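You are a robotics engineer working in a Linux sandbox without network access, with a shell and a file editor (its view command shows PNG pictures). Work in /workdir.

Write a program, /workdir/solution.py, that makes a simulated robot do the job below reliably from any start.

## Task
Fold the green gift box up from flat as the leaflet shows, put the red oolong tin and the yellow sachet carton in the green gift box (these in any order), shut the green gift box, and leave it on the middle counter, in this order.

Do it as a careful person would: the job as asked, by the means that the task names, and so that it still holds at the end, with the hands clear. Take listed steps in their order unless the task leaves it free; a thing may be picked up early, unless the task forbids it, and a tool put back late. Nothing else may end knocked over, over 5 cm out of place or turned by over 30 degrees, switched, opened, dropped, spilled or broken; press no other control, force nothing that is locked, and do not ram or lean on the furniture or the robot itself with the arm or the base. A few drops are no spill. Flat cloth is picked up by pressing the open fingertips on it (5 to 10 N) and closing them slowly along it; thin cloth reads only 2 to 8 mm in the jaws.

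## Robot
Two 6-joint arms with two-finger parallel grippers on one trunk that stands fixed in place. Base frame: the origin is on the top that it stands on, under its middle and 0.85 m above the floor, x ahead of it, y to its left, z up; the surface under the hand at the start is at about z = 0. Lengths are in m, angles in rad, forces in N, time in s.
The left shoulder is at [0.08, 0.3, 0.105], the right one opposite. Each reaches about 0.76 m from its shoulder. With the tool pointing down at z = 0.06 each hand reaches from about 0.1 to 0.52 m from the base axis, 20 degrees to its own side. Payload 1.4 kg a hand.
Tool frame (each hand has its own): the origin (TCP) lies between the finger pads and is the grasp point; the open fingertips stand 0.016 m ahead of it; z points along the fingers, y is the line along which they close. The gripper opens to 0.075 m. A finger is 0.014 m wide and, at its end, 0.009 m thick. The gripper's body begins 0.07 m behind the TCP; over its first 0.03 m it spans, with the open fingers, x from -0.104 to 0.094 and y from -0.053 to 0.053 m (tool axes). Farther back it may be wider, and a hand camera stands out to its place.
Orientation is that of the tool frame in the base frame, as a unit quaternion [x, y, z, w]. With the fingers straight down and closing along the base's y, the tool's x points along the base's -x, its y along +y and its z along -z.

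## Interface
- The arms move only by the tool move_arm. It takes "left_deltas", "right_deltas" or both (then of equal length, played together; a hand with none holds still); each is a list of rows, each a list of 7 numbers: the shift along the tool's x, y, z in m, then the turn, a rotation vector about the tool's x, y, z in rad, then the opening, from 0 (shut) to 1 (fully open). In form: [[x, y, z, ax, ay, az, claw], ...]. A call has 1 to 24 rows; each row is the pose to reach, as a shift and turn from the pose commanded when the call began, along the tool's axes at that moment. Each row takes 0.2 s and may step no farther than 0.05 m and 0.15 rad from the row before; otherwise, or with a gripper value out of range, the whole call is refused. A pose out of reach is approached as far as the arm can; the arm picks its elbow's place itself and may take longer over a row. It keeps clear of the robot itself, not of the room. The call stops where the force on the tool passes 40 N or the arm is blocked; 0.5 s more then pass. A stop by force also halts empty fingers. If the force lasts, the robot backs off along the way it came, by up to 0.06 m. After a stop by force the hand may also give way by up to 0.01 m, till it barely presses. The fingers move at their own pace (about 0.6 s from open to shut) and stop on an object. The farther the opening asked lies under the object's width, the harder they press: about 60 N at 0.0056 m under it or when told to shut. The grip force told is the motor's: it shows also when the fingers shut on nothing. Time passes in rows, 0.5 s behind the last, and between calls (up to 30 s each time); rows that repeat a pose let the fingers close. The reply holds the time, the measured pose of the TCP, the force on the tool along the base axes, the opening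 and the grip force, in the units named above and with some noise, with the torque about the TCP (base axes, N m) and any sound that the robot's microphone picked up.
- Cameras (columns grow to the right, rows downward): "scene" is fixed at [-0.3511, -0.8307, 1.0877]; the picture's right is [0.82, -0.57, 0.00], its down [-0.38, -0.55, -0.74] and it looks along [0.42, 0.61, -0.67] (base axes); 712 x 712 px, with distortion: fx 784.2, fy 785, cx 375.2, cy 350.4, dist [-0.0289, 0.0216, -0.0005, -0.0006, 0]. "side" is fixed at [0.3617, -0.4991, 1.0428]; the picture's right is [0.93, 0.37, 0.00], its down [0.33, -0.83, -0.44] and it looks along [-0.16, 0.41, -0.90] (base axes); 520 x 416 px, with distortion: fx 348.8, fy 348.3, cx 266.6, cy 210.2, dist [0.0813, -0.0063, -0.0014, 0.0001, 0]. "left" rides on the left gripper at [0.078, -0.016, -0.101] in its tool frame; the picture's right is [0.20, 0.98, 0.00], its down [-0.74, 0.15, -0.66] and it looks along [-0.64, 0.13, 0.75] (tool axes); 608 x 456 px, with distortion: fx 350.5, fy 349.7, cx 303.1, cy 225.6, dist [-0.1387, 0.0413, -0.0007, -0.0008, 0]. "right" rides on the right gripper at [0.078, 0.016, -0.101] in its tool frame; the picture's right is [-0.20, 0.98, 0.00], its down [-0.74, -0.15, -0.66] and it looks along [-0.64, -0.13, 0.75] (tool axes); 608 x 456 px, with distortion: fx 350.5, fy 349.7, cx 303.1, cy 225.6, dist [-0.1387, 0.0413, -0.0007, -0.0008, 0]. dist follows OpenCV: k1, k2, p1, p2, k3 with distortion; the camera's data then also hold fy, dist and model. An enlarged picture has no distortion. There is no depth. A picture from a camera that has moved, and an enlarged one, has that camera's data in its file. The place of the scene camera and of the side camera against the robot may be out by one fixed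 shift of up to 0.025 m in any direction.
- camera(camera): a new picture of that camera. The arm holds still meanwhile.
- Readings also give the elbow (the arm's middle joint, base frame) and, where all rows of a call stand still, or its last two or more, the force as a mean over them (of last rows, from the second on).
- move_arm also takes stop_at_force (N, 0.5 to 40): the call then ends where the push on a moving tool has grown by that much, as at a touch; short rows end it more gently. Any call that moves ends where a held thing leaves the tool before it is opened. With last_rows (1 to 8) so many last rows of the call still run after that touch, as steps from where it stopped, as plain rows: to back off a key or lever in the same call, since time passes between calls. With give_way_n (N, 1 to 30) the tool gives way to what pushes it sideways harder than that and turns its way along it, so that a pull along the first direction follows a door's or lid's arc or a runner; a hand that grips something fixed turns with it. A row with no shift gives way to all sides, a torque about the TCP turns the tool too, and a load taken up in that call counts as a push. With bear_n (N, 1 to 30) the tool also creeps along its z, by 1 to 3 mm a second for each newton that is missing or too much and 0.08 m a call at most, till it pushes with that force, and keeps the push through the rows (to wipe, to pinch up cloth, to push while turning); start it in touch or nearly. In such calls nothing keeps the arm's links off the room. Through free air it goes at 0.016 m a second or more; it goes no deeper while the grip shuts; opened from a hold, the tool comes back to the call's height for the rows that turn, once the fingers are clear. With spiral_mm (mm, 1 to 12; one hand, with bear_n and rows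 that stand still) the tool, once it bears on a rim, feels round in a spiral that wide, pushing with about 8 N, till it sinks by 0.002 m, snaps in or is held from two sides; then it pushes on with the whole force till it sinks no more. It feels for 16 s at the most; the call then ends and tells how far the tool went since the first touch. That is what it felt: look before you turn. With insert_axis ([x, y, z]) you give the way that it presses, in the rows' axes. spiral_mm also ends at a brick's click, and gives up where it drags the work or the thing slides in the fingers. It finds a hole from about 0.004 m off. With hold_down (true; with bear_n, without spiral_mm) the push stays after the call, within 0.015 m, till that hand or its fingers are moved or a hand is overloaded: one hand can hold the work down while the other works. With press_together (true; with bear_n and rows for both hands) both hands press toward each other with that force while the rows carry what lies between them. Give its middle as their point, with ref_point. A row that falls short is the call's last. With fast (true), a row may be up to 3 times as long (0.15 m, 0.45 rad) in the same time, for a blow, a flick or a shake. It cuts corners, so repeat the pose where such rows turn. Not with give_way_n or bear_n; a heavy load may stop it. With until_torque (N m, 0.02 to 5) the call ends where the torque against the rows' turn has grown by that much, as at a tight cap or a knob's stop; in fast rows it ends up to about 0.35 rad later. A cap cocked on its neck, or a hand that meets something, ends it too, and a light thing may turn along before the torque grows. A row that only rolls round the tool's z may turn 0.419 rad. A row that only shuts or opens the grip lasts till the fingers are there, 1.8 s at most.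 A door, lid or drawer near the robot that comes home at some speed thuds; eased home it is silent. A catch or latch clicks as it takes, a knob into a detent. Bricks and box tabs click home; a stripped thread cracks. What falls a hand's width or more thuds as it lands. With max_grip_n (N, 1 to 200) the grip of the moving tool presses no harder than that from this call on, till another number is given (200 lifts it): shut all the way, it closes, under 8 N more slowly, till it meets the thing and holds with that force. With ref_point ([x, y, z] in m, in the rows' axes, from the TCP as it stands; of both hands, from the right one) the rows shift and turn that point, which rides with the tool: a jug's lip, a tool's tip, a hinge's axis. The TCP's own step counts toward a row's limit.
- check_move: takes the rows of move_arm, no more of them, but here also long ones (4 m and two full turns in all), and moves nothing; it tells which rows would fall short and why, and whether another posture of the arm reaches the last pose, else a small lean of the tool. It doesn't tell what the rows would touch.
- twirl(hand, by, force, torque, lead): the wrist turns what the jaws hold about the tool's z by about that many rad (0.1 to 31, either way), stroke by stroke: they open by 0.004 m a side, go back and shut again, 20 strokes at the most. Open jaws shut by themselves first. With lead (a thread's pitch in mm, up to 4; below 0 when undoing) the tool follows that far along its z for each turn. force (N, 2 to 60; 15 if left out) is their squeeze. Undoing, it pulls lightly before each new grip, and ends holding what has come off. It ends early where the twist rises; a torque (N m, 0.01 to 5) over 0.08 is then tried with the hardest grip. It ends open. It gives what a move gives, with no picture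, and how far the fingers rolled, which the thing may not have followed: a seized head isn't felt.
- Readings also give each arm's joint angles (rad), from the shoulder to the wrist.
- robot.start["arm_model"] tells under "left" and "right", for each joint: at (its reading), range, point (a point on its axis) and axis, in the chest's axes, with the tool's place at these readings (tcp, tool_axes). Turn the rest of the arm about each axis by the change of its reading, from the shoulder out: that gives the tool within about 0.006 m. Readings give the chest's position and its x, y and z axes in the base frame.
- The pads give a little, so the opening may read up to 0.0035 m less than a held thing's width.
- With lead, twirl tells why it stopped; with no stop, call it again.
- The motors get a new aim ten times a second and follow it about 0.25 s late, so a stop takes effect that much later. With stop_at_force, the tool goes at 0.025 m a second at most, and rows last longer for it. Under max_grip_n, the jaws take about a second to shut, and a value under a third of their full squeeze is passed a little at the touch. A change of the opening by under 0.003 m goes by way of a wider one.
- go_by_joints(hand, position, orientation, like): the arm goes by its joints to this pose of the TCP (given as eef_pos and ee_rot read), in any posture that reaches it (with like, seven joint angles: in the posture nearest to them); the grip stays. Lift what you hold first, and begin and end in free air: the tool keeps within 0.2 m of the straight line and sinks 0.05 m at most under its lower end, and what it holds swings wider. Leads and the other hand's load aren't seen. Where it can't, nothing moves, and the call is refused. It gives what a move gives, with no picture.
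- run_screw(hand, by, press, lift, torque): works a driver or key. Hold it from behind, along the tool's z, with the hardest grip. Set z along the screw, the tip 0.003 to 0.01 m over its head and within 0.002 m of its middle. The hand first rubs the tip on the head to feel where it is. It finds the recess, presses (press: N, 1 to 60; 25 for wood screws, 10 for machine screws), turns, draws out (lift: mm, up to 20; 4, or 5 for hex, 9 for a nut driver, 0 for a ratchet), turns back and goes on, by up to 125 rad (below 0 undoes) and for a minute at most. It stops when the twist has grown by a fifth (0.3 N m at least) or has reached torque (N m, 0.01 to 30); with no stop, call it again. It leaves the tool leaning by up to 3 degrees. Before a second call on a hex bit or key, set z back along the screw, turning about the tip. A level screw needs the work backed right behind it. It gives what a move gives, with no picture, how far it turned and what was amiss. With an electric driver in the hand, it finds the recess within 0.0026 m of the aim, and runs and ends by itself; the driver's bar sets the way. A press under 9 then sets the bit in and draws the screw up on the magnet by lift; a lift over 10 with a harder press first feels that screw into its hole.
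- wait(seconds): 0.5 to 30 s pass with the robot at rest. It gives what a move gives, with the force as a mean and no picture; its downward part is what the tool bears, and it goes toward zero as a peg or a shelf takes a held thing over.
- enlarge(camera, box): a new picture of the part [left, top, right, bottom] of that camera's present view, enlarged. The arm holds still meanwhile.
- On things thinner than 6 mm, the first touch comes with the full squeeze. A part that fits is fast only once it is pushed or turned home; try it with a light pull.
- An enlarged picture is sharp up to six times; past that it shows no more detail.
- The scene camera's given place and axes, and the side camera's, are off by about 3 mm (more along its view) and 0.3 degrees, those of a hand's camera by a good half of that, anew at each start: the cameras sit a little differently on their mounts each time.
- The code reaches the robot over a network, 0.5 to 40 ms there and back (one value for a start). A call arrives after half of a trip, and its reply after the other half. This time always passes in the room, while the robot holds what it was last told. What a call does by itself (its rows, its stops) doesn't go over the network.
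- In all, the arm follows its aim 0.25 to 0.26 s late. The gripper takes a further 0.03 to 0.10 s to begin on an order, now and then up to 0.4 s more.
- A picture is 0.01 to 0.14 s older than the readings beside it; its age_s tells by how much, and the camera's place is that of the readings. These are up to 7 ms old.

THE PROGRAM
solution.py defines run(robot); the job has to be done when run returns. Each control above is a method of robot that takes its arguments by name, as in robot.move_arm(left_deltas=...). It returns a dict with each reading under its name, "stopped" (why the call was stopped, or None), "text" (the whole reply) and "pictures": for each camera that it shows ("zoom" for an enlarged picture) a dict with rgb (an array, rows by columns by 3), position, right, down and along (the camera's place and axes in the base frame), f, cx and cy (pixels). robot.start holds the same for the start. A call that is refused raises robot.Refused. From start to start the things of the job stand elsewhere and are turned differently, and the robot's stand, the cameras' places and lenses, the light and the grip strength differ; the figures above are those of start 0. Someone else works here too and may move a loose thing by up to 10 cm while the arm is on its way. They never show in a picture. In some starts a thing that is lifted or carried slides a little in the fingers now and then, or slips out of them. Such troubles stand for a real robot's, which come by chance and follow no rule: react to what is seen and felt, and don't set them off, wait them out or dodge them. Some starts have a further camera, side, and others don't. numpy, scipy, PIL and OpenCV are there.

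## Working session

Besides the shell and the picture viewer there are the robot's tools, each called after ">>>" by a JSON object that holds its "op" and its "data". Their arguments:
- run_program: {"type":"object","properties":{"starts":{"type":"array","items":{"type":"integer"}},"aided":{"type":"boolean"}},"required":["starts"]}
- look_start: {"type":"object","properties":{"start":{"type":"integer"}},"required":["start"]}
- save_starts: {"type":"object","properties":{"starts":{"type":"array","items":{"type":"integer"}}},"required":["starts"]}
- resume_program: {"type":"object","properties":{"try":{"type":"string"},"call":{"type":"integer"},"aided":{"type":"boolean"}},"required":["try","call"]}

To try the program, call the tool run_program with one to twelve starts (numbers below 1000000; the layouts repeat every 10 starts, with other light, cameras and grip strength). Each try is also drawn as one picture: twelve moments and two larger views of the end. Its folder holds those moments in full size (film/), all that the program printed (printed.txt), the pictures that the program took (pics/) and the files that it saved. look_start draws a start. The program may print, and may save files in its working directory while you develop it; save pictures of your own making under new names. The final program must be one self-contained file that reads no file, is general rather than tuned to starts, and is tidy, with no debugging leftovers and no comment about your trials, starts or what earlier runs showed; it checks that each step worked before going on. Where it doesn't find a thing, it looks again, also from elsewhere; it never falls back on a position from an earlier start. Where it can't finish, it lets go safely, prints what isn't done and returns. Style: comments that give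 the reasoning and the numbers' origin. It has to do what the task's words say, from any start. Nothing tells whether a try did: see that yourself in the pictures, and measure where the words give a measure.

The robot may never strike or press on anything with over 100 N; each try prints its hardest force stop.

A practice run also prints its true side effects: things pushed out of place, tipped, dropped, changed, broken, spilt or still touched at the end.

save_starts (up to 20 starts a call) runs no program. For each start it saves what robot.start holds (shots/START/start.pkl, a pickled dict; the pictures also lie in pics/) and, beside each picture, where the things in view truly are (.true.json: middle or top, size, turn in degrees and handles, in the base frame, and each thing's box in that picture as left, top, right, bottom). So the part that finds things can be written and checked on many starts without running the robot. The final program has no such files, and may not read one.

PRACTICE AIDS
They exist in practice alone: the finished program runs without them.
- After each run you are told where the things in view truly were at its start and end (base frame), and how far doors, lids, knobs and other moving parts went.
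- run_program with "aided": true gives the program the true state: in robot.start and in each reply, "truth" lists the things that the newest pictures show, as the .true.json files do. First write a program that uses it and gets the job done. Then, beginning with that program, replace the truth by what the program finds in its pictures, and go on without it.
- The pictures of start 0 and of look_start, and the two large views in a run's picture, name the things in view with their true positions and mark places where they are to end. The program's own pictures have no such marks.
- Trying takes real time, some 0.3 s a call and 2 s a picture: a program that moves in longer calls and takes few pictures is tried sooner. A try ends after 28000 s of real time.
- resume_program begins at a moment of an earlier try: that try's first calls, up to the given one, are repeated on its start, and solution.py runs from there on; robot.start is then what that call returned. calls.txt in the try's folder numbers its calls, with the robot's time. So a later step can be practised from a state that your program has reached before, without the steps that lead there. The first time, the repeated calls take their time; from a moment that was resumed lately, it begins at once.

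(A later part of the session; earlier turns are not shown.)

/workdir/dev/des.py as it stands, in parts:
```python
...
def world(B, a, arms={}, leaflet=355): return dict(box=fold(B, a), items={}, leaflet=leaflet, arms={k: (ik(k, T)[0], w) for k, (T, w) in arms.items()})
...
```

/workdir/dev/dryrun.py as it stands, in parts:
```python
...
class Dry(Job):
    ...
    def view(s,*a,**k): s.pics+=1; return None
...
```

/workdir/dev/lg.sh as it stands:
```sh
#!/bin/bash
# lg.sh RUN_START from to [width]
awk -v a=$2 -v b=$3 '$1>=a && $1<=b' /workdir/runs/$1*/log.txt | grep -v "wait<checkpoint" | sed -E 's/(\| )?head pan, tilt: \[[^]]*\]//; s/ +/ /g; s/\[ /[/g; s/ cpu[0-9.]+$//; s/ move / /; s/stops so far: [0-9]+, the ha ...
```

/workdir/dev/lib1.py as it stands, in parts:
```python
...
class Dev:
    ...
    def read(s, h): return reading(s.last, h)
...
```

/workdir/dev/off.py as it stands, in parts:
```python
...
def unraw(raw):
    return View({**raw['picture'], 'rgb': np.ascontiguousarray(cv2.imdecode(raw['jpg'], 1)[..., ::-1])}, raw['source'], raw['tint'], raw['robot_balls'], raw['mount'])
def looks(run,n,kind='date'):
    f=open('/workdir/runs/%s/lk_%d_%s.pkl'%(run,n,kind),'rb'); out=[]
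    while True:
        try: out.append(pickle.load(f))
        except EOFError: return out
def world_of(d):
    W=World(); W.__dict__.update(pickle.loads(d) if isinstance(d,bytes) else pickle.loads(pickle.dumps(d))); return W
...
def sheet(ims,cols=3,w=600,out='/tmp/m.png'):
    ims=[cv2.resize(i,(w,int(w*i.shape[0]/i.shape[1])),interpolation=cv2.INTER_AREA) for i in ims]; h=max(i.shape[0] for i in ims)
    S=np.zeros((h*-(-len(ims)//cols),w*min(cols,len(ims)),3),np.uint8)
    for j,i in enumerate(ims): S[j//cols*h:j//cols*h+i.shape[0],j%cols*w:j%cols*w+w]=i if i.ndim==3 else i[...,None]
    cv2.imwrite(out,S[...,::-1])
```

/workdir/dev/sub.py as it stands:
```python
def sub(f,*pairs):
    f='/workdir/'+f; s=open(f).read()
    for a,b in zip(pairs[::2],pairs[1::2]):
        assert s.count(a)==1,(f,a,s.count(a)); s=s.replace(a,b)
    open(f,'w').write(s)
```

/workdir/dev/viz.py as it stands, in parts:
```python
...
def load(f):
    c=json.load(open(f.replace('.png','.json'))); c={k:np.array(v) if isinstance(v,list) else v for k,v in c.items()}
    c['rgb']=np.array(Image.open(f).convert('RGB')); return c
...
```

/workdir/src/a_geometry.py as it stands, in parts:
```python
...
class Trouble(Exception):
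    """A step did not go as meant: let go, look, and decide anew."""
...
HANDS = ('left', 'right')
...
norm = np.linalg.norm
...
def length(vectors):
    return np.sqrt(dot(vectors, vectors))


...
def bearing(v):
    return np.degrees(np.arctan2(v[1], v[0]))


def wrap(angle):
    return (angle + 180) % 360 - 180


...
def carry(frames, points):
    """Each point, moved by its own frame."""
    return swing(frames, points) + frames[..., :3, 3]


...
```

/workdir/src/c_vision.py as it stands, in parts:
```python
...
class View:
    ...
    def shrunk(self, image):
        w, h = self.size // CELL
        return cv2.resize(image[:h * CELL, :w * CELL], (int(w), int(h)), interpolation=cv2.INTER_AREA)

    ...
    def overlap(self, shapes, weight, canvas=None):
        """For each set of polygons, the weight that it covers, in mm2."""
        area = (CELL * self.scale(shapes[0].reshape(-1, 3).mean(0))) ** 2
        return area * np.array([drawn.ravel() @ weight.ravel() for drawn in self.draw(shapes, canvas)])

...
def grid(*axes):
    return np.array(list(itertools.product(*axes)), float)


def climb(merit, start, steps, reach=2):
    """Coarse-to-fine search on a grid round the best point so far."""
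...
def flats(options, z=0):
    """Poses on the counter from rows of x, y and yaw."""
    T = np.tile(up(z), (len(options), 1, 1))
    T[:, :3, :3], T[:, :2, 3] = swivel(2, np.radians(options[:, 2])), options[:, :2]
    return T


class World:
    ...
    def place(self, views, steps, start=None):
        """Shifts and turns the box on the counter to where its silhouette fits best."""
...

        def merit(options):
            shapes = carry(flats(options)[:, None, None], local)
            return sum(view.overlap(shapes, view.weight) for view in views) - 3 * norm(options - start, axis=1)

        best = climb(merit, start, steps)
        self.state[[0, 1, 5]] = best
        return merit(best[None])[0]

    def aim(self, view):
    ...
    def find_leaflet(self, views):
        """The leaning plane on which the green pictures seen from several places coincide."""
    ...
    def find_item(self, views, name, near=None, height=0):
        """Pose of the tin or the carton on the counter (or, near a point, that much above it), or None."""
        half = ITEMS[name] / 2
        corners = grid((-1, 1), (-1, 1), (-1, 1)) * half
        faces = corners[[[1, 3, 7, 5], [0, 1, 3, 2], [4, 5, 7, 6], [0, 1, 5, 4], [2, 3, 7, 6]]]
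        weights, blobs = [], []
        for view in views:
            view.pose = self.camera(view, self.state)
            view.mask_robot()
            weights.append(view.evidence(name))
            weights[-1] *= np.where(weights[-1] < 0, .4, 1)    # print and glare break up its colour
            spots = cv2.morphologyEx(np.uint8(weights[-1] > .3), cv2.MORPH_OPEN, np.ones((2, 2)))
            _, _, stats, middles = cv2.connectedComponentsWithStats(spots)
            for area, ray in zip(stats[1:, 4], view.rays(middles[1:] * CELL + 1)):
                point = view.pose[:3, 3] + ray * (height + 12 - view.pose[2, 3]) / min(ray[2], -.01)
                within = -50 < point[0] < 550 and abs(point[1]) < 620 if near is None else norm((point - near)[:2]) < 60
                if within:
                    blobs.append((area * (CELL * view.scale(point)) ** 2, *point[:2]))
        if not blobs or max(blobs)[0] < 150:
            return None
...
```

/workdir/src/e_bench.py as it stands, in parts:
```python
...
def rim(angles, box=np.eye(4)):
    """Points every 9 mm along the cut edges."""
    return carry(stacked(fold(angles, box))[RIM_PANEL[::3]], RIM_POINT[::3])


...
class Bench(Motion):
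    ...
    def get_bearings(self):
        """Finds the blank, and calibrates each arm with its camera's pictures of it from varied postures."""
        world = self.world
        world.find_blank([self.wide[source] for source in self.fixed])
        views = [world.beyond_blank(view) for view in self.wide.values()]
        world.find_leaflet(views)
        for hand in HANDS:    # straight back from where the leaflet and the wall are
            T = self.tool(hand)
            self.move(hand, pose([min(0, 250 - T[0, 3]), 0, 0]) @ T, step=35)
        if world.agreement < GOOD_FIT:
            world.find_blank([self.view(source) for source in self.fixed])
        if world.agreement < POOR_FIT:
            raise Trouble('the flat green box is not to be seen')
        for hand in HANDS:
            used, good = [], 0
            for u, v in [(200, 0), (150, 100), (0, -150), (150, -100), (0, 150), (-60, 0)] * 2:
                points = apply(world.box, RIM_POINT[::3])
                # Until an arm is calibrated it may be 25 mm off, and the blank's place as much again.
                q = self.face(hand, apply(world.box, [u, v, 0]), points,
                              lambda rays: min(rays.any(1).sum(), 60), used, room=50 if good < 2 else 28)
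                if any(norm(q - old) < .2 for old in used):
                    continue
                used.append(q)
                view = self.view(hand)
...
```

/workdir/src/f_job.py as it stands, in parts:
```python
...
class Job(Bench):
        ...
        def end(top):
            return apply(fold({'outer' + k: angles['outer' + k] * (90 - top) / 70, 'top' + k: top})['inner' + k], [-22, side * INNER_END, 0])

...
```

```bash
cd /workdir; for r in 085_start101 086_start111 087_start121 089_start131; do dev/lg.sh $r 0 0 160|head -1; done; python3 - <<'P'
import pickle,glob
for d in ('085_start101','087_start121'):
  fs=sorted(glob.glob('/workdir/runs/'+d+'/lk_*.pkl'),key=lambda f:int(f.split('k_')[-1].split('_')[0]))[:16]
  for f in fs:
    c=pickle.load(open(f,'rb'))
    print(f[-16:],[(t['centre'],t['yaw'],c['fresh'][k]) for k,t in c['truth'].items() if 'leaflet' in k])
P
```

```text
 0 0.0 FIND_B[scsi] fit 0.92 box [126.1 45.9 -32. ] err [-20.9 0.9 -0. ]
 0 0.0 FIND_B[scsi] fit 0.95 box [130.2 55.6 -32.2] err [-16.8 10.6 -0.2]
 0 0.0 FIND_B[scsi] fit 0.87 box [166. 53.1 -32.2] err [19. 8.1 -0.2]
 0 0.0 FIND_B[sc] fit 0.95 box [161.1 62. -32. ] err [14.1 17. 0. ]
01/lk_0_flet.pkl []
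01/lk_0_lank.pkl []
01/lk_4_rate.pkl [([0.502, 0.108, 0.133], -90.0, 4)]
01/lk_6_rate.pkl [([0.502, 0.108, 0.133], -90.0, 4)]
01/lk_8_rate.pkl [([0.502, 0.108, 0.133], -90.0, 4)]
1/lk_10_rate.pkl [([0.502, 0.108, 0.133], -90.0, 4)]
1/lk_12_rate.pkl [([0.502, 0.108, 0.133], -90.0, 4)]
1/lk_14_rate.pkl [([0.502, 0.108, 0.133], -90.0, 4)]
1/lk_16_rate.pkl [([0.502, 0.108, 0.133], -90.0, 16)]
1/lk_21_rate.pkl [([0.502, 0.108, 0.133], -90.0, 18)]
1/lk_23_rate.pkl [([0.502, 0.108, 0.133], -90.0, 18)]
1/lk_25_rate.pkl [([0.502, 0.108, 0.133], -90.0, 18)]
1/lk_27_rate.pkl [([0.502, 0.108, 0.133], -90.0, 18)]
1/lk_29_rate.pkl [([0.502, 0.108, 0.133], -90.0, 18)]
1/lk_31_rate.pkl [([0.502, 0.108, 0.133], -90.0, 18)]
1/lk_35_date.pkl [([0.502, 0.108, 0.133], -90.0, 35)]
21/lk_0_flet.pkl []
21/lk_0_lank.pkl []
21/lk_4_rate.pkl [([0.502, 0.108, 0.133], -90.0, 4)]
21/lk_6_rate.pkl [([0.502, 0.108, 0.133], -90.0, 4)]
21/lk_8_rate.pkl [([0.502, 0.108, 0.133], -90.0, 4)]
1/lk_10_rate.pkl [([0.502, 0.108, 0.133], -90.0, 4)]
1/lk_12_rate.pkl [([0.502, 0.108, 0.133], -90.0, 4)]
1/lk_16_rate.pkl [([0.502, 0.108, 0.133], -90.0, 4)]
1/lk_20_rate.pkl [([0.502, 0.108, 0.133], -90.0, 17)]
1/lk_22_rate.pkl [([0.502, 0.108, 0.133], -90.0, 17)]
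1/lk_25_rate.pkl [([0.502, 0.108, 0.133], -90.0, 17)]
1/lk_27_rate.pkl [([0.502, 0.108, 0.133], -90.0, 17)]
1/lk_29_rate.pkl [([0.502, 0.108, 0.133], -90.0, 29)]
1/lk_31_rate.pkl [([0.502, 0.108, 0.133], -90.0, 29)]
1/lk_34_date.pkl [([0.502, 0.108, 0.133], -90.0, 34)]
1/lk_36_item.pkl [([0.502, 0.108, 0.133], -90.0, 36)]
```

```bash
cd /workdir; python3 - <<'P'
exec(open('dev/sub.py').read())
sub('src/e_bench.py', """        world.find_leaflet(views)
        for hand in HANDS:    # straight""", """        for hand in HANDS:    # straight""",
"""            raise Trouble('the flat green box is not to be seen')
""", """            raise Trouble('the flat green box is not to be seen')
        # Until the leaflet has been seen in full, it is taken to stand all along the blank's far end.
        world.leaflet = rim({}, world.box)[:, 0].max(), -600, 600
""")
P
dev/lg.sh 089_start136 515 545 220; echo; dev/lg.sh 089_start139 612 640 220; echo; dev/lg.sh 089_start130 535 548 220
```

```text
 515 956.5 fold_wing r9 F[-3 2 -2] w75.1 g0 
 516 958.9 face<inspect<fold_wing r8 F[1 -1 -3] w75.1 g0 
 517 959.6 go_b face<inspect<fold_wing r0 F[0 -1 -3] w75.1 g0 
 519 959.6 U[scri] fit 0.90 box [239.6 26.2 1.6] err [1.6 1.2 -0.4] F 88 B 90 tuck 40 feL 89 beL 89 wL 103 oL 90 tL 83 iL 96 feR 89 beR 89 wR 92(102!) oR 90 tR 83 iR 96
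 520 962.1 face<inspect<fold_wing r6 F[2 -2 -4] w75.1 g0 
 522 962.1 U[scriri] fit 0.88 box [239.7 26. 1.5] err [1.7 1. -0.5] F 88 B 91 tuck 43 feL 89 beL 89 wL 103 oL 90 tL 83 iL 96 feR 89 beR 89 wR 102 oR 89 tR 83 iR 96
 523 963.9 ====== shut_lid cpu 112
 524 966.7 hold_front<shut_lid l11 F[-4 5 7] w2.4 g53 {box244,-18,-17 F91}
 525 966.7 U[sc] fit 0.00 box [245. -28. -20.] err [1. -10. -3.] F 89 B 91 tuck 43 feL 89 beL 89 wL 103 oL 90 tL 83 iL 96 feR 89 beR 89 wR 102 oR 90 tR 83 iR 96
 526 966.7 U[sc] fit 0.23 box [235.9 -37. -12.2] err [-8.1 -19. 4.8] F 89 B 91 tuck 43 feL 89 beL 89 wL 103 oL 90 tL 83 iL 96 feR 89 beR 89 wR 102 oR 90 tR 83 iR 96
 527 969.7 withdraw<release<shut_lid l8 F[0 0 -3] w28.2 g0 
 528 975.7 travel<park<shut_lid l24 F[-5 0 -3] w28.2 g0 
 529 976.9 travel<park<shut_lid l3 F[-4 0 -2] w28.2 g0 
 530 977.6 go_b travel<park<shut_lid l0 F[-3 0 0] w28.2 g0 
 531 977.6 U[sc] fit 0.00 box [235.9 -37. -12.2] err [-8.1 -19. 4.8] F 89 B 91 tuck 43 feL 89 beL 89 wL 103 oL 90 tL 83 iL 96 feR 89 beR 89 wR 102 oR 90 tR 83 iR 96
 532 977.6 U[sc] fit 0.29 box [236.3 -37.1 -12.2] err [-7.7 -19.1 4.8] F 89 B 91 tuck 43 feL 89 beL 89 wL 103 oL 90 tL 83 iL 96 feR 89 beR 89 wR 102 oR 90 tR 83 iR 96
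 533 982.0 travel<approach<shut_lid r13 F[3 1 2] w42.9 g0 
 535 982.0 U[scri] fit 0.92 box [245.9 -18.3 -17.5] err [1.9 -0.3 -0.5] F 90 B 90 tuck 44 feL 89 beL 89 wL 102 oL 91 tL 83 iL 96 feR 89 beR 89 wR 102 oR 90 tR 83 iR 96
 535 982.0 TROUBLE the box is not as it was shut_lid:2126>approach:1419
 536 984.1 wait wait<let_go<recover<recover 
 537 984.8 let_go<recover<recover l1 F[-5 -1 -3] w28.2 g0 
 538 986.7 withdraw<let_go<recover<recover l7 F[-5 0 -2] w53.4 g0 
 539 987.4 let_go<recover<recover r1 F[1 1 2] w42.9 g0 
 540 989.2 withdraw<let_go<recover<recover r5 F[-3 -1 -2] w68.0 g0 
 541 990.1 travel<park<let_go<recover<recover l2 F[5 1 1] w53.4 g0 
 542 994.7 travel<park<let_go<recover<recover r18 F[1 0 2] w68.0 g0 
 543 999.0 face<recover<recover l18 F[3 -2 2] w53.4 g0 
 544 1003.2 face<recover<recover r13 F[2 0 1] w68.0 g0 

 612 1119.3 face<inspect<fold_wing r8 F[0 -2 -3] w75.0 g0 
 613 1120.1 go_b face<inspect<fold_wing r0 F[3 0 3] w75.0 g0 
 615 1120.1 U[scri] fit 0.90 box [232.9 21.1 -0.1] err [-3.1 -3.9 -1.1] F 89 B 90 tuck 43 feL 89 beL 89 wL 103 oL 90 tL 83 iL 96 feR 89 beR 89 wR 92(102!) oR 89 tR 83(86) iR 96(93)
 616 1122.3 face<inspect<fold_wing r5 F[0 -2 -4] w75.0 g0 
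 618 1122.3 U[scriri] fit 0.85 box [233.3 21. 0. ] err [-2.7 -4. -1. ] F 89 B 91 tuck 44 feL 89 beL 89 wL 103 oL 90 tL 83 iL 96 feR 89 beR 89 wR 102 oR 89 tR 83(86) iR 96(93)
 619 1124.0 ====== shut_lid cpu 135
 620 1126.7 hold_front<shut_lid l11 F[2 -1 5] w2.3 g60 {box247,-20,-18}
 621 1126.7 U[sc] fit 0.54 box [242.8 -26.2 -18.6] err [-4.2 -6.2 -0.6] F 89 B 91 tuck 44 feL 89 beL 89 wL 103 oL 90 tL 83 iL 96 feR 89 beR 89 wR 102 oR 90 tR 83(86) iR 96(93)
 622 1126.7 U[sc] fit 0.47 box [243.2 -26.6 -18.9] err [-2.8 -6.6 -0.9] F 89 B 91 tuck 44 feL 89 beL 89 wL 103 oL 90 tL 83 iL 96 feR 89 beR 89 wR 102 oR 90 tR 83(86) iR 96(93)
 623 1129.7 withdraw<release<shut_lid l8 F[-1 -2 -3] w28.2 g0 
 624 1135.6 travel<park<shut_lid l24 F[-5 -2 -3] w28.2 g0 
 625 1136.9 travel<park<shut_lid l4 F[-5 -2 -2] w28.2 g0 
 626 1137.7 go_b travel<park<shut_lid l0 F[0 0 2] w28.2 g0 
 627 1137.7 U[sc] fit 0.50 box [242. -26.3 -19.1] err [-4. -6.3 -0.1] F 89 B 91 tuck 44 feL 89 beL 89 wL 103 oL 90 tL 83 iL 96 feR 89 beR 89 wR 102 oR 90 tR 83(86) iR 96(93)
 628 1137.7 U[sc] fit 0.46 box [242.2 -26.6 -19.1] err [-3.8 -6.6 -0.1] F 89 B 91 tuck 44 feL 89 beL 89 wL 103 oL 90 tL 83 iL 96 feR 89 beR 89 wR 102 oR 90 tR 83(86) iR 96(93)
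 629 1141.6 travel<approach<shut_lid r11 F[2 2 2] w44.0 g0 
 631 1141.6 U[scri] fit 0.94 box [242.7 -24.5 -18.9] err [-3.3 -4.5 0.1] F 90 B 91 tuck 43 feL 89 beL 89 wL 103 oL 91 tL 83 iL 96 feR 89 beR 89 wR 102 oR 90 tR 83(86) iR 96(93)
 632 1142.8 approach<shut_lid r1 F[-5 -4 -5] w44.0 g0 
 633 1147.2 shut_lid r24 F[-5 -2 0] w39.0 g7 stopped in row 19 (right hand): the held thing left the tool {lid11 tuck115}
 634 1151.3 shut_lid l15 F[-2 -1 -2] w28.2 g0 r15 F[-1 -1 3] w38.5 g2 {box251,-22,-18 lid66}
 635 1153.4 shut_lid r5 F[2 -6 0] w32.2 g0 {box256,-23,-18 lid76 tuck101}
 636 1155.1 shut_lid r6 F[0 -4 -2] w70.0 g0 
 637 1157.3 press_home<shut_lid r8 F[2 1 4] w69.9 g1 {lid91 tuck88}
 638 1160.8 wait wait<press_home<shut_lid 
 639 1164.3 press_home<shut_lid r14 F[0 -1 -4] w69.9 g0 

 535 973.2 face<inspect<fold_wing r6 F[0 -2 -4] w74.9 g0 
 537 973.2 U[scriri] fit 0.84 box [242. 23. 0.4] err [-1. 2. -0.6] F 87 B 89 tuck 43 feL 89 beL 89 wL 103 oL 90 tL 83 iL 96 feR 89 beR 89 wR 103 oR 89 tR 83 iR 96(99)
 538 975.0 ====== shut_lid cpu 107
 539 977.7 hold_front<shut_lid l11 F[-4 2 0] w2.3 g60 {box251,-25,-19}
 540 977.7 U[sc] fit 0.57 box [243.9 -26.7 -20.2] err [-7.1 -1.7 -1.2] F 89 B 90 tuck 43 feL 89 beL 89 wL 103 oL 90 tL 83 iL 96 feR 89 beR 89 wR 103 oR 90 tR 83 iR 96(99)
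 541 980.2 withdraw<release<shut_lid l8 F[-1 -2 -3] w28.3 g0 
 542 986.2 travel<park<shut_lid l24 F[-5 0 -2] w28.3 g0 
 543 987.5 travel<park<shut_lid l4 F[-5 0 -2] w28.3 g0 
 544 987.5 U[sc] fit 0.57 box [243.7 -26.5 -20.2] err [-7.3 -1.5 -1.2] F 89 B 89 tuck 43 feL 89 beL 89 wL 103 oL 90 tL 83 iL 96 feR 89 beR 89 wR 103 oR 90 tR 83 iR 96(99)
 545 991.5 travel<approach<shut_lid r13 F[-5 -2 -6] w43.6 g0 
 547 991.5 U[scri] fit 0.90 box [247.3 -22.8 -19.2] err [-3.7 2.2 -0.2] F 89 B 90 tuck 42 feL 89 beL 89 wL 103 oL 90 tL 83 iL 96 feR 89 beR 89 wR 103 oR 90 tR 83 iR 96(99)
 548 992.7 approach<shut_lid r1 F[-6 -4 -5] w43.6 g0 
```

```bash
cd /workdir; dev/lg.sh 089_start138 440 480 240; echo; dev/lg.sh 089_start135 182 230 220
```

```text
 440 843.4 ====== roll_side -1 cpu 101
 441 847.6 travel<approach<roll_side r16 F[3 -1 1] w43.8 g0 {oR49}
 443 847.6 U[scri] fit 0.91 box [236.7 38.8 0.2] err [3.7 2.8 -0.8] TILT2 F 86 B 84 tuck 42 feL 89 beL 89 oL 90 tL 83 iL 96 feR 84 beR 85 oR 48 tR 32(21!) iR -8(1!)
 444 848.7 approach<roll_side r1 F[-2 -2 -3] w43.8 g0 
 445 854.2 roll_side r22 F[0 4 3] w40.0 g2 {box234,38,1^1 feR90 beR90 oR90 tR90 iR19}
 446 856.3 withdraw<release<roll_side l8 F[-1 -2 -3] w28.4 g0 {iR15}
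 447 861.8 travel<park<roll_side l22 F[-4 -1 -2] w28.4 g0 
 448 863.5 roll_side r6 F[0 -3 1] w31.6 g1 {box235,50,1 tR93 iR45}
 449 864.9 roll_side r4 F[0 -5 0] w27.9 g0 {box234,44,1 iR64}
 450 866.8 roll_side r7 F[-2 5 3] w8.5 g39 {box238,49,1^2 tR70 iR110}
 451 867.9 roll_side r3 F[-2 1 19] w8.5 g39 
 452 870.4 roll_side r7 F[0 0 10] w9.1 g28 {box235,38,1 F85 tR76 iR104}
 453 871.7 roll_side r4 F[1 0 -3] w23.6 g0 
 454 873.4 roll_side r6 F[0 0 -3] w55.6 g0 
 455 875.6 face<inspect<roll_side r7 F[1 -1 -3] w55.6 g0 
 457 875.6 U[scri] fit 0.79 box [238. 37.5 1. ] err [3. 0.5 -0. ] F 85 B 86 tuck 42 feL 89 beL 89 oL 90 tL 83 iL 96 feR 84(89) beR 85(89) oR 91 tR 83(77) iR 96(102)
 458 879.6 face<inspect<roll_side r13 F[0 3 3] w55.6 g0 
 460 879.6 U[scriri] fit 0.86 box [238. 38.3 1. ] err [3. 1.3 -0. ] F 84 B 85 tuck 41 feL 89 beL 89 oL 92 tL 83 iL 96 feR 84(89) beR 85(89) oR 91 tR 91(77!) iR 97(102)
 461 882.9 face<inspect<roll_side r6 F[2 2 2] w55.6 g0 
 463 882.9 U[scririri] fit 0.80 box [238.7 39. 1.1] err [3.7 2. 0.1] F 84 B 86 tuck 41 feL 89 beL 89 oL 91 tL 83 iL 96 feR 84(89) beR 85(89) oR 90 tR 91(77!) iR 97(102)
 464 884.7 ====== seat_tab -1 cpu 106
 465 888.0 travel<approach<press_wall<seat_tab r11 F[1 -1 2] w0.1 g43 
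 467 888.0 U[scri] fit 0.86 box [238.3 39.5 1. ] err [3.3 2.5 0. ] F 85 B 85 tuck 40 feL 89 beL 89 oL 92 tL 83 iL 96 feR 89 beR 89 oR 90 tR 83(77) iR 96(102)
 468 889.3 approach<press_wall<seat_tab r1 F[3 2 3] w0.1 g43 
 469 893.0 press_wall<seat_tab r16 F[0 -2 0] w0.1 g44 heard: click {box253,-17,-22^69 tR92 iR87}
 470 895.4 withdraw<release<seat_tab r9 F[2 -1 -4] w0.1 g43 
 472 895.4 U[scri] fit 0.14 box [260.1 0.7 -16.4] err [7.1 17.7 5.6] TILT69 F 85 B 85 tuck 40 feL 89 beL 89 oL 90 tL 83 iL 96 feR 89 beR 89 oR 90 tR 83(92!) iR 96(87!)
 473 895.4 U[scri] fit 0.18 box [280.2 -22.6 -22.5] err [27.2 -5.6 -0.5] TILT69 F 85 B 85 tuck 40 feL 89 beL 89 oL 90 tL 83 iL 96 feR 89 beR 89 oR 90 tR 83(92!) iR 96(87!)
 474 899.0 ====== pack carton cpu 110
 475 903.2 travel<park<pack r15 F[-6 0 -3] w0.1 g43 {box300,-74,-66^74}
 476 903.2 U[sc] fit 0.14 box [325.2 -62.2 -41.2] err [25.2 11.8 24.8] TILT74 F 85 B 85 tuck 40 feL 89 beL 89 oL 90 tL 83 iL 96 feR 89 beR 89 oR 90 tR 83(92!) iR 96(87!)
 477 903.2 U[sc] fit 0.21 box [303.1 -140.3 9.9] err [3.1 -66.3 75.9] TILT74 F 85 B 85 tuck 40 feL 89 beL 89 oL 90 tL 83 iL 96 feR 89 beR 89 oR 90 tR 83(92!) iR 96(87!)
 478 903.2 ITEM carton sc (array([260.4, -399.5, 8.5]), 178) ('true', array([262., -403., 9.]), 179.0, 0)
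 479 906.7 travel<pick<pack r5 F[4 -1 1] w74.6 g0 

 182 355.3 ====== break_top 1 cpu 48
 183 358.9 travel<park<break_top l12 F[0 -1 2] w0.2 g46 
 184 364.5 travel<approach<pinch<hold_front<break_top r21 F[0 0 3] w27.6 g0 
 186 364.5 U[scri] fit 0.90 box [219.7 47.2 -0.2] err [1.7 0.2 -0.2] F 77 B 78 tuck 49 feL -7 feR -7
 187 365.8 approach<pinch<hold_front<break_top r1 F[-3 -4 -3] w27.6 g0 
 188 367.1 pinch<hold_front<break_top r4 F[0 0 3] w27.6 g0 
 189 368.7 shut_on_card<pinch<hold_front<break_top r5 F[-2 -4 0] w2.3 g59 
 190 371.2 hold_front<break_top r10 F[-3 -3 1] w2.6 g59 {box246,-38,0 F88}
 191 371.2 U[sc] fit 0.88 box [247.4 -37.1 -0.5] err [1.4 0.9 -0.5] F 88 B 76 tuck 49 feL -8 feR -7
 192 373.7 withdraw<release<holder<lift_edge<break_top r8 F[-2 2 -2] w28.4 g0 {F83}
 193 375.5 travel<holder<lift_edge<break_top l6 F[4 -2 0] w0.2 g45 
 194 381.8 travel<approach<pin<holder<lift_edge<break_top r24 F[0 -1 1] w0.0 g42 
 195 383.5 travel<approach<pin<holder<lift_edge<break_top r6 F[-2 -1 2] w0.0 g41 
 197 383.5 U[scri] fit 0.90 box [247.2 -37.9 -0.6] err [0.2 0.1 -0.6] F 84 B 75 tuck 51 feL -9 feR -7
 198 384.8 approach<pin<holder<lift_edge<break_top r1 F[0 4 -1] w0.0 g41 
 199 386.7 feel<pin<holder<lift_edge<break_top r7 F[-1 -2 5] w0.0 g41 
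 200 387.9 pin<holder<lift_edge<break_top r3 F[2 3 14] w0.0 g41 
 201 388.6 travel<approach<lift_edge<break_top l1 F[0 0 1] w0.2 g45 
 203 388.6 U[scle] fit 0.92 box [246.9 -37.3 -0.6] err [-0.1 -0.3 0.4] F 84 B 75 tuck 51 feL -9 feR -7
 204 389.9 approach<lift_edge<break_top l1 F[4 -1 1] w0.2 g45 
 205 392.0 feel<lift_edge<break_top l8 F[4 -1 21] w0.2 g46 
 206 393.9 lift_edge<break_top l7 F[2 4 3] w0.2 g45 
 207 394.9 lift_edge<break_top l2 F[1 6 -3] w0.2 g46 
 208 399.8 lift_edge<break_top l22 F[-2 8 1] w0.2 g45 {tL38 iL15}
 209 403.4 wait wait<lift_edge<break_top 
 210 406.3 lift_edge<break_top l12 F[0 -1 -3] w0.2 g45 {tL18 iL0}
 212 406.3 U[scle] fit 0.90 box [247.5 -37.2 -0.3] err [0.5 0.8 -0.3] F 84 B 75 tuck 52 feL -9 oL -3(0) tL 22(18) feR -7
 213 411.0 face<inspect<break_top l13 F[0 -2 2] w0.2 g46 
 215 411.0 U[sclele] fit 0.92 box [247.2 -37.4 -0.2] err [0.2 0.6 -0.2] F 83 B 75 tuck 52 feL -7 oL -3(0) tL 28(18!) iL -7(0) feR -8
 216 413.8 face<inspect<break_top l6 F[-3 2 -2] w0.2 g45 
 218 413.8 U[sclelele] fit 0.92 box [247.2 -37.3 -0.2] err [0.2 0.7 -0.2] F 84 B 75 tuck 52 feL -8 tL 29(18!) iL -9(0!) feR -8
 219 415.7 ====== fold_ear 1 back cpu 57
 220 417.4 withdraw<release<pinch<hold_front<fold_ear r6 F[4 4 -1] w0.0 g42 
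 221 423.6 travel<approach<pinch<hold_front<fold_ear r24 F[0 0 2] w27.9 g0 
 222 424.3 travel<approach<pinch<hold_front<fold_ear r1 F[-1 1 2] w27.9 g0 
 224 424.3 U[scri] fit 0.86 box [247.9 -37. -0.3] err [0.9 1. -0.3] F 82 B 75 tuck 52 feL -7 tL 28(18!) iL -8(0!) feR -8
 225 425.7 approach<pinch<hold_front<fold_ear r1 F[0 -3 -1] w27.9 g0 
 226 427.1 pinch<hold_front<fold_ear r4 F[1 -1 2] w27.9 g0 
 227 428.6 shut_on_card<pinch<hold_front<fold_ear r5 F[2 2 1] w2.4 g59 {box250,-37,0 B75}
 228 430.1 hold_front<fold_ear r5 F[-1 -2 6] w2.4 g59 {F88}
 229 430.1 U[sc] fit 0.88 box [250.4 -38.3 -0.6] err [0.4 0.7 0.4] F 87 B 75 tuck 52 feL -7 tL 28(18!) iL -8(0!) feR -8
 230 436.6 travel<approach<fold_ear l24 F[5 0 0] w0.2 g44 
```

```bash
cd /workdir; dev/lg.sh 089_start135 156 182 220; for d in runs/08[79]_*; do echo -n "${d:5} "; grep -E "fold_back" $d/log.txt | grep -oE "[{ ]B[0-9]+[ }]" | tr -d '{}\n'; echo; done
```

```text
 156 299.9 U[scle] fit 0.87 box [214.2 43.1 -28.5] err [0.2 0.1 0.5] F 83 B 37 tuck 52 feL -8 feR -7
 157 301.6 ====== fold_back cpu 43
 158 305.2 travel<park<fold_back l15 F[-5 -2 -3] w0.2 g46 
 159 309.9 travel<approach<pinch<fold_back r17 F[4 -3 -2] w30.1 g0 
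 161 309.9 U[scri] fit 0.85 box [214.2 43. -28.6] err [0.2 -0. 0.4] F 84 B 38 tuck 52 feL -7 feR -7
 162 311.2 approach<pinch<fold_back r1 F[4 -3 -1] w30.1 g0 
 163 312.7 pinch<fold_back r5 F[5 -1 -2] w30.1 g0 
 164 314.2 shut_on_card<pinch<fold_back r5 F[-2 3 0] w1.6 g59 {lid-0}
 165 319.6 fold_back r24 F[1 0 5] w1.6 g59 {box243,61,4 B119}
 166 321.4 fold_back r5 F[-2 -1 11] w1.6 g59 {box248,64,4 B136}
 167 321.4 U[sc] fit 0.85 box [249. 63.9 4.6] err [1. -0.1 0.6] F 84 B 131(136) lid 9(-0!) tuck 47(51) feL -7 feR -7
 168 323.9 travel<approach<fold_back l8 F[5 -2 1] w0.2 g45 {box251,63,3^1}
 170 323.9 U[scle] fit 0.90 box [251.6 63.1 3.5] err [0.6 0.1 0.5] TILT1 F 84 B 137 tuck 49 feL -7 feR -7
 171 325.1 approach<fold_back l1 F[-5 2 -1] w0.2 g46 
 172 327.2 fold_back l7 F[5 -1 1] w0.2 g45 
 173 329.4 withdraw<release<fold_back r8 F[1 3 1] w27.6 g0 {box230,48,-4^6 B114 lid3 wR3}
 174 331.7 fold_back l9 F[6 0 5] w0.2 g45 {box222,44,-2^1 B132 beR-8 wR-0}
 175 338.2 wait wait<fold_back 
 176 342.2 fold_back l17 F[1 -1 -3] w0.2 g45 {B118 beR-1 wR2}
 177 347.6 travel<park<fold_back r24 F[-5 0 -2] w27.6 g0 {box218,47,0 F79 B78}
 178 348.7 travel<park<fold_back r2 F[-7 0 -3] w27.6 g0 
 179 352.9 face<inspect<fold_back l14 F[2 -1 2] w0.2 g45 
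 181 352.9 U[scle] fit 0.92 box [219.3 46.5 -0.5] err [1.3 -0.5 -0.5] F 78 B 79 tuck 50 feL -7 feR -8
 182 355.3 ====== break_top 1 cpu 48
087_start120  B118 B136B144 B150  B89
087_start121  B119B136 B133B144 B151 B89
087_start122  B118 B136B133B143 B148  B87
087_start123  B118  B136 B143 B149  B88
087_start124  B118 B136B144 B148 B88
087_start125  B119 B136B144 B150  B89
087_start126  B118  B136B143 B149  B88
087_start127  B118 B136B143 B148  B88
087_start128  B118  B136B145 B152  B90
087_start129  B119 B136B143 B148  B88
089_start130  B118  B136B144 B149  B88
089_start131  B118 B136B130B143 B148  B87
089_start132  B118 B136B144 B150  B89
089_start133  B119 B136B143 B149  B88
089_start134  B118B136B143 B148 B88
089_start135  B119 B136 B114  B132 B118  B78
089_start136  B118 B135B143 B148  B88
089_start137 
089_start138  B118 B136  B131B143 B149  B88
089_start139  B118 B136B143 B148  B88
```

```bash
cd /workdir; cat dev/sub.py; dev/lg.sh 089_start137 36 80 200; python3 - <<'P'
exec(open('dev/off.py').read())
ims=[]
for n in (43,55):
    L=looks('089_start137',n,'item')[0]
    for r in L['views']:
        v=unraw(r); ims+= [v.rgb,(255*v.colour['carton']).astype(np.uint8)]
sheet(ims,4,420)
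P
```

```text
def sub(f,*pairs):
    f='/workdir/'+f; s=open(f).read()
    for a,b in zip(pairs[::2],pairs[1::2]):
        assert s.count(a)==1,(f,a,s.count(a)); s=s.replace(a,b)
    open(f,'w').write(s)
 36 90.3 U[sc] fit 0.85 box [102.3 126.1 2.5] err [6.3 -0.9 0.5] tR 8(-0) iR -8(-0)
 37 90.3 LEAFLET (412, np.float64(-32.0), np.float64(396.0)) [(399.5, 193.0)]
 37 90.3 ITEM tin sc (array([301.8, 437.4, 8.5]), 6) ('true', array([297., 433., 9.]), 2.0, 0)
 37 90.3 ITEM carton sc (array([200.7, -143.3, 8.5]), 10) ('true', array([194., -140., 9.]), 16.0, 0)
 38 94.4 ====== set_aside carton cpu 18
 39 94.4 ITEM carton sc (array([200.9, -141.3, 8.5]), 12) ('true', array([194., -140., 9.]), 16.0, 0)
 40 95.7 travel<park<pick<set_aside l2 F[3 -2 1] w75.2 g0 
 41 98.3 travel<pick<set_aside r9 F[3 2 2] w74.8 g0 
 43 98.3 ITEM carton risc (array([133.5, -151.6, 8.5]), 14) ('true', array([194., -140., 9.]), 16.0, 0)
 44 100.5 travel<pick<set_aside r3 F[2 3 1] w74.8 g0 
 46 100.5 ITEM carton risc None ('true', array([194., -140., 9.]), 16.0, 0)
 47 100.5 ITEM carton risc None ('true', array([194., -140., 9.]), 16.0, 0)
 49 100.5 ITEM carton risc None ('true', array([194., -140., 9.]), 16.0, 0)
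 50 105.5 face<locate<pick<set_aside l12 F[3 1 2] w75.2 g0 
 52 105.5 ITEM carton lesc (array([175.1, -128.6, 8.5]), 104) ('true', array([194., -140., 9.]), 16.0, 0)
 53 112.1 travel<pick<set_aside r21 F[-1 0 2] w74.8 g0 
 55 112.1 ITEM carton risc (array([195.7, -138.8, 8.5]), 16) ('true', array([194., -140., 9.]), 16.0, 0)
 56 118.5 travel<pick<set_aside r20 F[4 2 1] w74.8 g0 
 58 118.5 ITEM carton risc (array([135.2, -153.8, 8.5]), 16) ('true', array([194., -140., 9.]), 16.0, 0)
 58 118.5 TROUBLE the carton does not keep still set_aside:2019>pick:1981
 59 120.9 wait wait<let_go<recover<recover 
 60 121.6 let_go<recover<recover l1 F[2 2 2] w75.2 g0 
 61 123.6 withdraw<let_go<recover<recover l7 F[0 -2 -2] w75.2 g0 
 62 124.3 let_go<recover<recover r1 F[3 2 1] w74.8 g0 
 63 126.2 withdraw<let_go<recover<recover r7 F[1 0 -2] w74.8 g0 
 64 129.1 travel<park<let_go<recover<recover l11 F[-2 -1 -1] w75.2 g0 
 65 131.7 travel<park<let_go<recover<recover r10 F[-7 0 -2] w74.8 g0 
 66 136.4 face<recover<recover r19 F[0 5 2] w74.8 g0 
 69 136.4 U[scleri] fit 0.88 box [102.6 127.8 2.4] err [6.6 0.8 0.4] tR 8(-0) iR -8(-0)
 70 141.8 travel<park<recover<recover r19 F[-3 2 1] w74.8 g0 
 71 142.8 ====== set_aside carton cpu 28
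 72 142.8 ITEM carton sc (array([199. , -142.4, 8.5]), 10) ('true', array([194., -140., 9.]), 16.0, 0)
 73 145.8 travel<pick<set_aside r9 F[2 2 2] w74.8 g0 
 75 145.8 ITEM carton risc (array([126.5, -148.7, 8.5]), 6) ('true', array([194., -140., 9.]), 16.0, 0)
 76 148.0 travel<pick<set_aside r3 F[3 1 1] w74.8 g0 
 78 148.0 ITEM carton risc None ('true', array([194., -140., 9.]), 16.0, 0)
 79 148.0 ITEM carton risc None ('true', array([194., -140., 9.]), 16.0, 0)
 80 151.7 face<locate<pick<set_aside r10 F[1 0 0] w74.8 g0 
```

View /tmp/m.png

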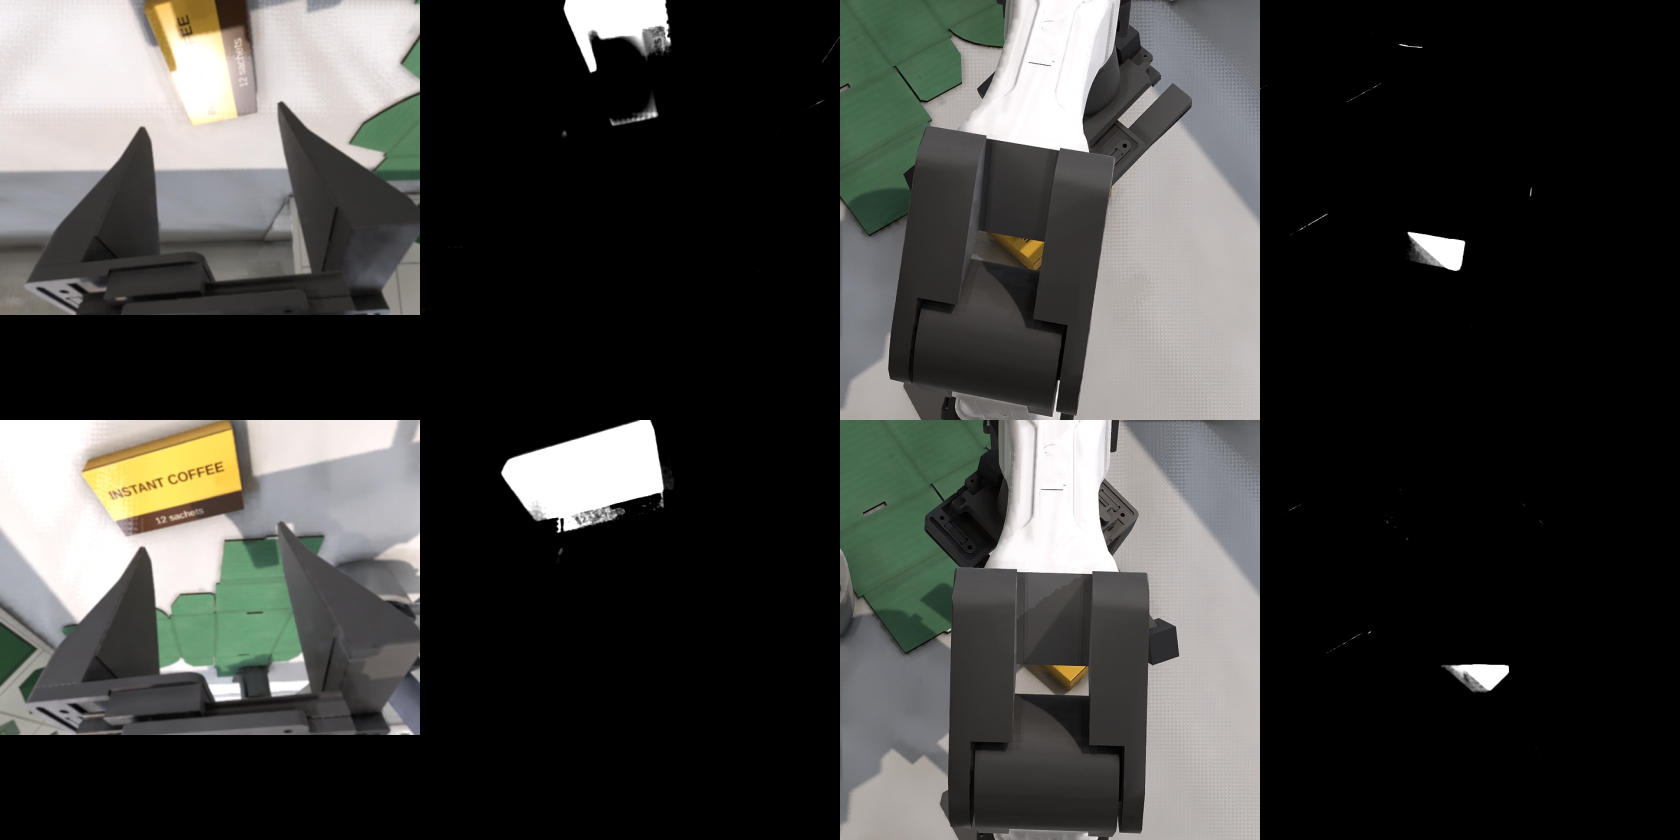

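```bash
cd /workdir; python3 - <<'P'
exec(open('dev/sub.py').read())
sub('src/c_vision.py',
"""            weights[-1] *= np.where(weights[-1] < 0, .4, 1)    # print and glare break up its colour
""","""            # Print breaks up its colour, and where glare has burnt the picture out, the colour tells nothing.
            weights[-1] *= np.where(weights[-1] < 0, .4 * view.shrunk(np.float32(view.rgb[..., 0] < 250)), 1)
""",
"""        def merit(options):
            shapes = carry(flats(options, height + half[2])[:, None, None], faces)
            return sum(view.overlap(shapes, weight) for view, weight in zip(views, weights))

        options = grid(range(-30, 31, 10), range(-30, 31, 10), range(0, 180, 20)) + [*max(blobs)[1:], 0]
        best = climb(merit, options[np.argmax(merit(options))], [[4, 4, 6], [1.5, 1.5, 2]])
        return flats(best[None], height + half[2])[0] if merit(best[None])[0] > 600 else None
""","""        def covered(options):
            shapes = carry(flats(options, height + half[2])[:, None, None], faces)
            return sum(view.overlap(shapes, weight) for view, weight in zip(views, weights))

        options = grid(range(-30, 31, 10), range(-30, 31, 10), range(0, 180, 20)) + [*max(blobs)[1:], 0]
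        last = np.array([[*T[:2, 3], bearing(T[:3, 0])] for known, T in self.items.items() if known == name]).reshape(-1, 3)

        def merit(options):    # where the pictures leave it open, the item has stayed where it was
            moved = [length(options[:, :2] - place[:2]) + abs(wrap(2 * (options[:, 2] - place[2]))) / 4 for place in last]
            return covered(options) - np.minimum(6 * sum(moved), 300)

        options = np.r_[options, last]
        best = climb(merit, options[np.argmax(merit(options))], [[4, 4, 6], [1.5, 1.5, 2]])
        return flats(best[None], height + half[2])[0] if covered(best[None])[0] > 600 else None
""")
P
grep -n "def length" -A3 src/a_geometry.py; cat > dev/itembench.py <<'P'
import sys
exec(open('/workdir/dev/off.py').read())
from multiprocessing import Pool
def one(f):
    out=[]; run=f.split('/')[-2]; n=int(f.split('lk_')[1].split('_')[0])
    for L in looks(run,n,'item'):
        nm=L['a'][0]; t=L['truth'].get({'tin':'red oolong tin','carton':'yellow sachet carton'}[nm])
        if t is None: continue
        W=world_of(L['before']); vs=[unraw(r) for r in L['views'] if not (NOSIDE and r['source']=='side')]
        T=W.find_item(vs,*L['a'],**L['k']); c=np.array(t['centre'][:2])*1e3
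        def e(T): return None if T is None else (round(norm(T[:2,3]-c)),round(abs(wrap(2*(bearing(T[:3,0])-t['yaw'])))/2))
        out.append((run,n,nm,''.join(v.source[:2] for v in vs),len(L['a']),e(L['out']),e(T)))
    return out
NOSIDE=len(sys.argv)>2
if __name__=='__main__':
    fs=sorted(sum([glob.glob('/workdir/runs/%s*/lk_*_item.pkl'%r) for r in sys.argv[1].split(',')],[]))
    fs=[f for f in fs if '137' not in f or int(f.split('lk_')[1].split('_')[0])<140]
    R=sum(Pool(os.cpu_count()).map(one,fs),[])
    for r in R:
        a,b=r[-2:]
        if (a is None)!=(b is None) or a and (max(a[0],b[0])>16 or max(a[1],b[1])>10): print(*r)
    for k in (1,3):
      for hand in (0,1):
        S=np.array([r[-2]+r[-1] for r in R if r[-1] and r[-2] and r[4]==k and (r[3][:2] in('le','ri'))==hand])
        if len(S): print(k,hand,len(S),'mean',S.mean(0),'p90',np.percentile(S,90,axis=0))
P
nproc; time OMP_NUM_THREADS=1 python3 dev/itembench.py 089
```

```text
47:def length(vectors):
48-    return np.sqrt(dot(vectors, vectors))
49-
50-
2
089_start137 105 carton risc 1 (65, 4) (65, 4)
089_start137 108 carton risc 1 None (12, 6)
089_start137 109 carton risc 1 None (12, 8)
089_start137 111 carton risc 1 None (2, 6)
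089_start137 114 carton lesc 1 (13, 4) (33, 4)
089_start137 117 carton risc 1 (68, 8) (8, 0)
089_start137 137 carton risc 1 (60, 0) (60, 0)
089_start137 43 carton risc 1 (62, 2) (53, 2)
089_start137 52 carton lesc 1 (22, 88) (39, 2)
089_start137 58 carton risc 1 (60, 0) (1, 4)
089_start137 75 carton risc 1 (68, 10) (68, 10)
089_start137 85 carton risc 1 (70, 8) (9, 2)
1 0 52 mean [5.2 2.1 5.1 2.1] p90 [9.  5.9 9.  5.9]
1 1 61 mean [12.   3.   9.4  1.4] p90 [60.  4. 12.  3.]
3 1 14 mean [6.8 2.6 6.8 2.6] p90 [10.7  5.7 10.7  5.7]
real	0m17.976s
user	0m30.314s
sys	0m3.280s
```

```bash
cd /workdir; python3 - <<'P'
exec(open('dev/off.py').read())
ims=[]
for n in (43,75,105,52):
    L=looks('089_start137',n,'item')[0]; W=world_of(L['before'])
    v=unraw(L['views'][0]); print(n,W.items.get('carton',np.eye(4))[:2,3],v.rgb[120,300],v.rgb[160,310],v.rgb[100,350],v.rgb[100,100], v.rgb.max((0,1)), L['views'][0]['tint'])
    ims+= [v.rgb,(255*v.colour['carton']).astype(np.uint8),np.uint8(v.rgb[...,0]>=250)*255]
sheet(ims,6,300)
P
```

```text
43 [ 200.9 -141.3] [255 255 255] [248 239 219] [220 206 200] [248 241 242] [255 255 255] [1. 1. 1.]
75 [ 199.  -142.4] [249 245 244] [243 230 217] [221 206 201] [230 225 226] [253 247 246] [1. 1. 1.]
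105 [ 199.  -140.9] [236 232 231] [237 230 209] [199 186 181] [218 213 214] [240 235 234] [1. 1. 1.]
52 [ 133.5 -151.6] [116 165 122] [105 151 109] [254 254 254] [114 164 121] [255 255 255] [1. 1. 1.]
```

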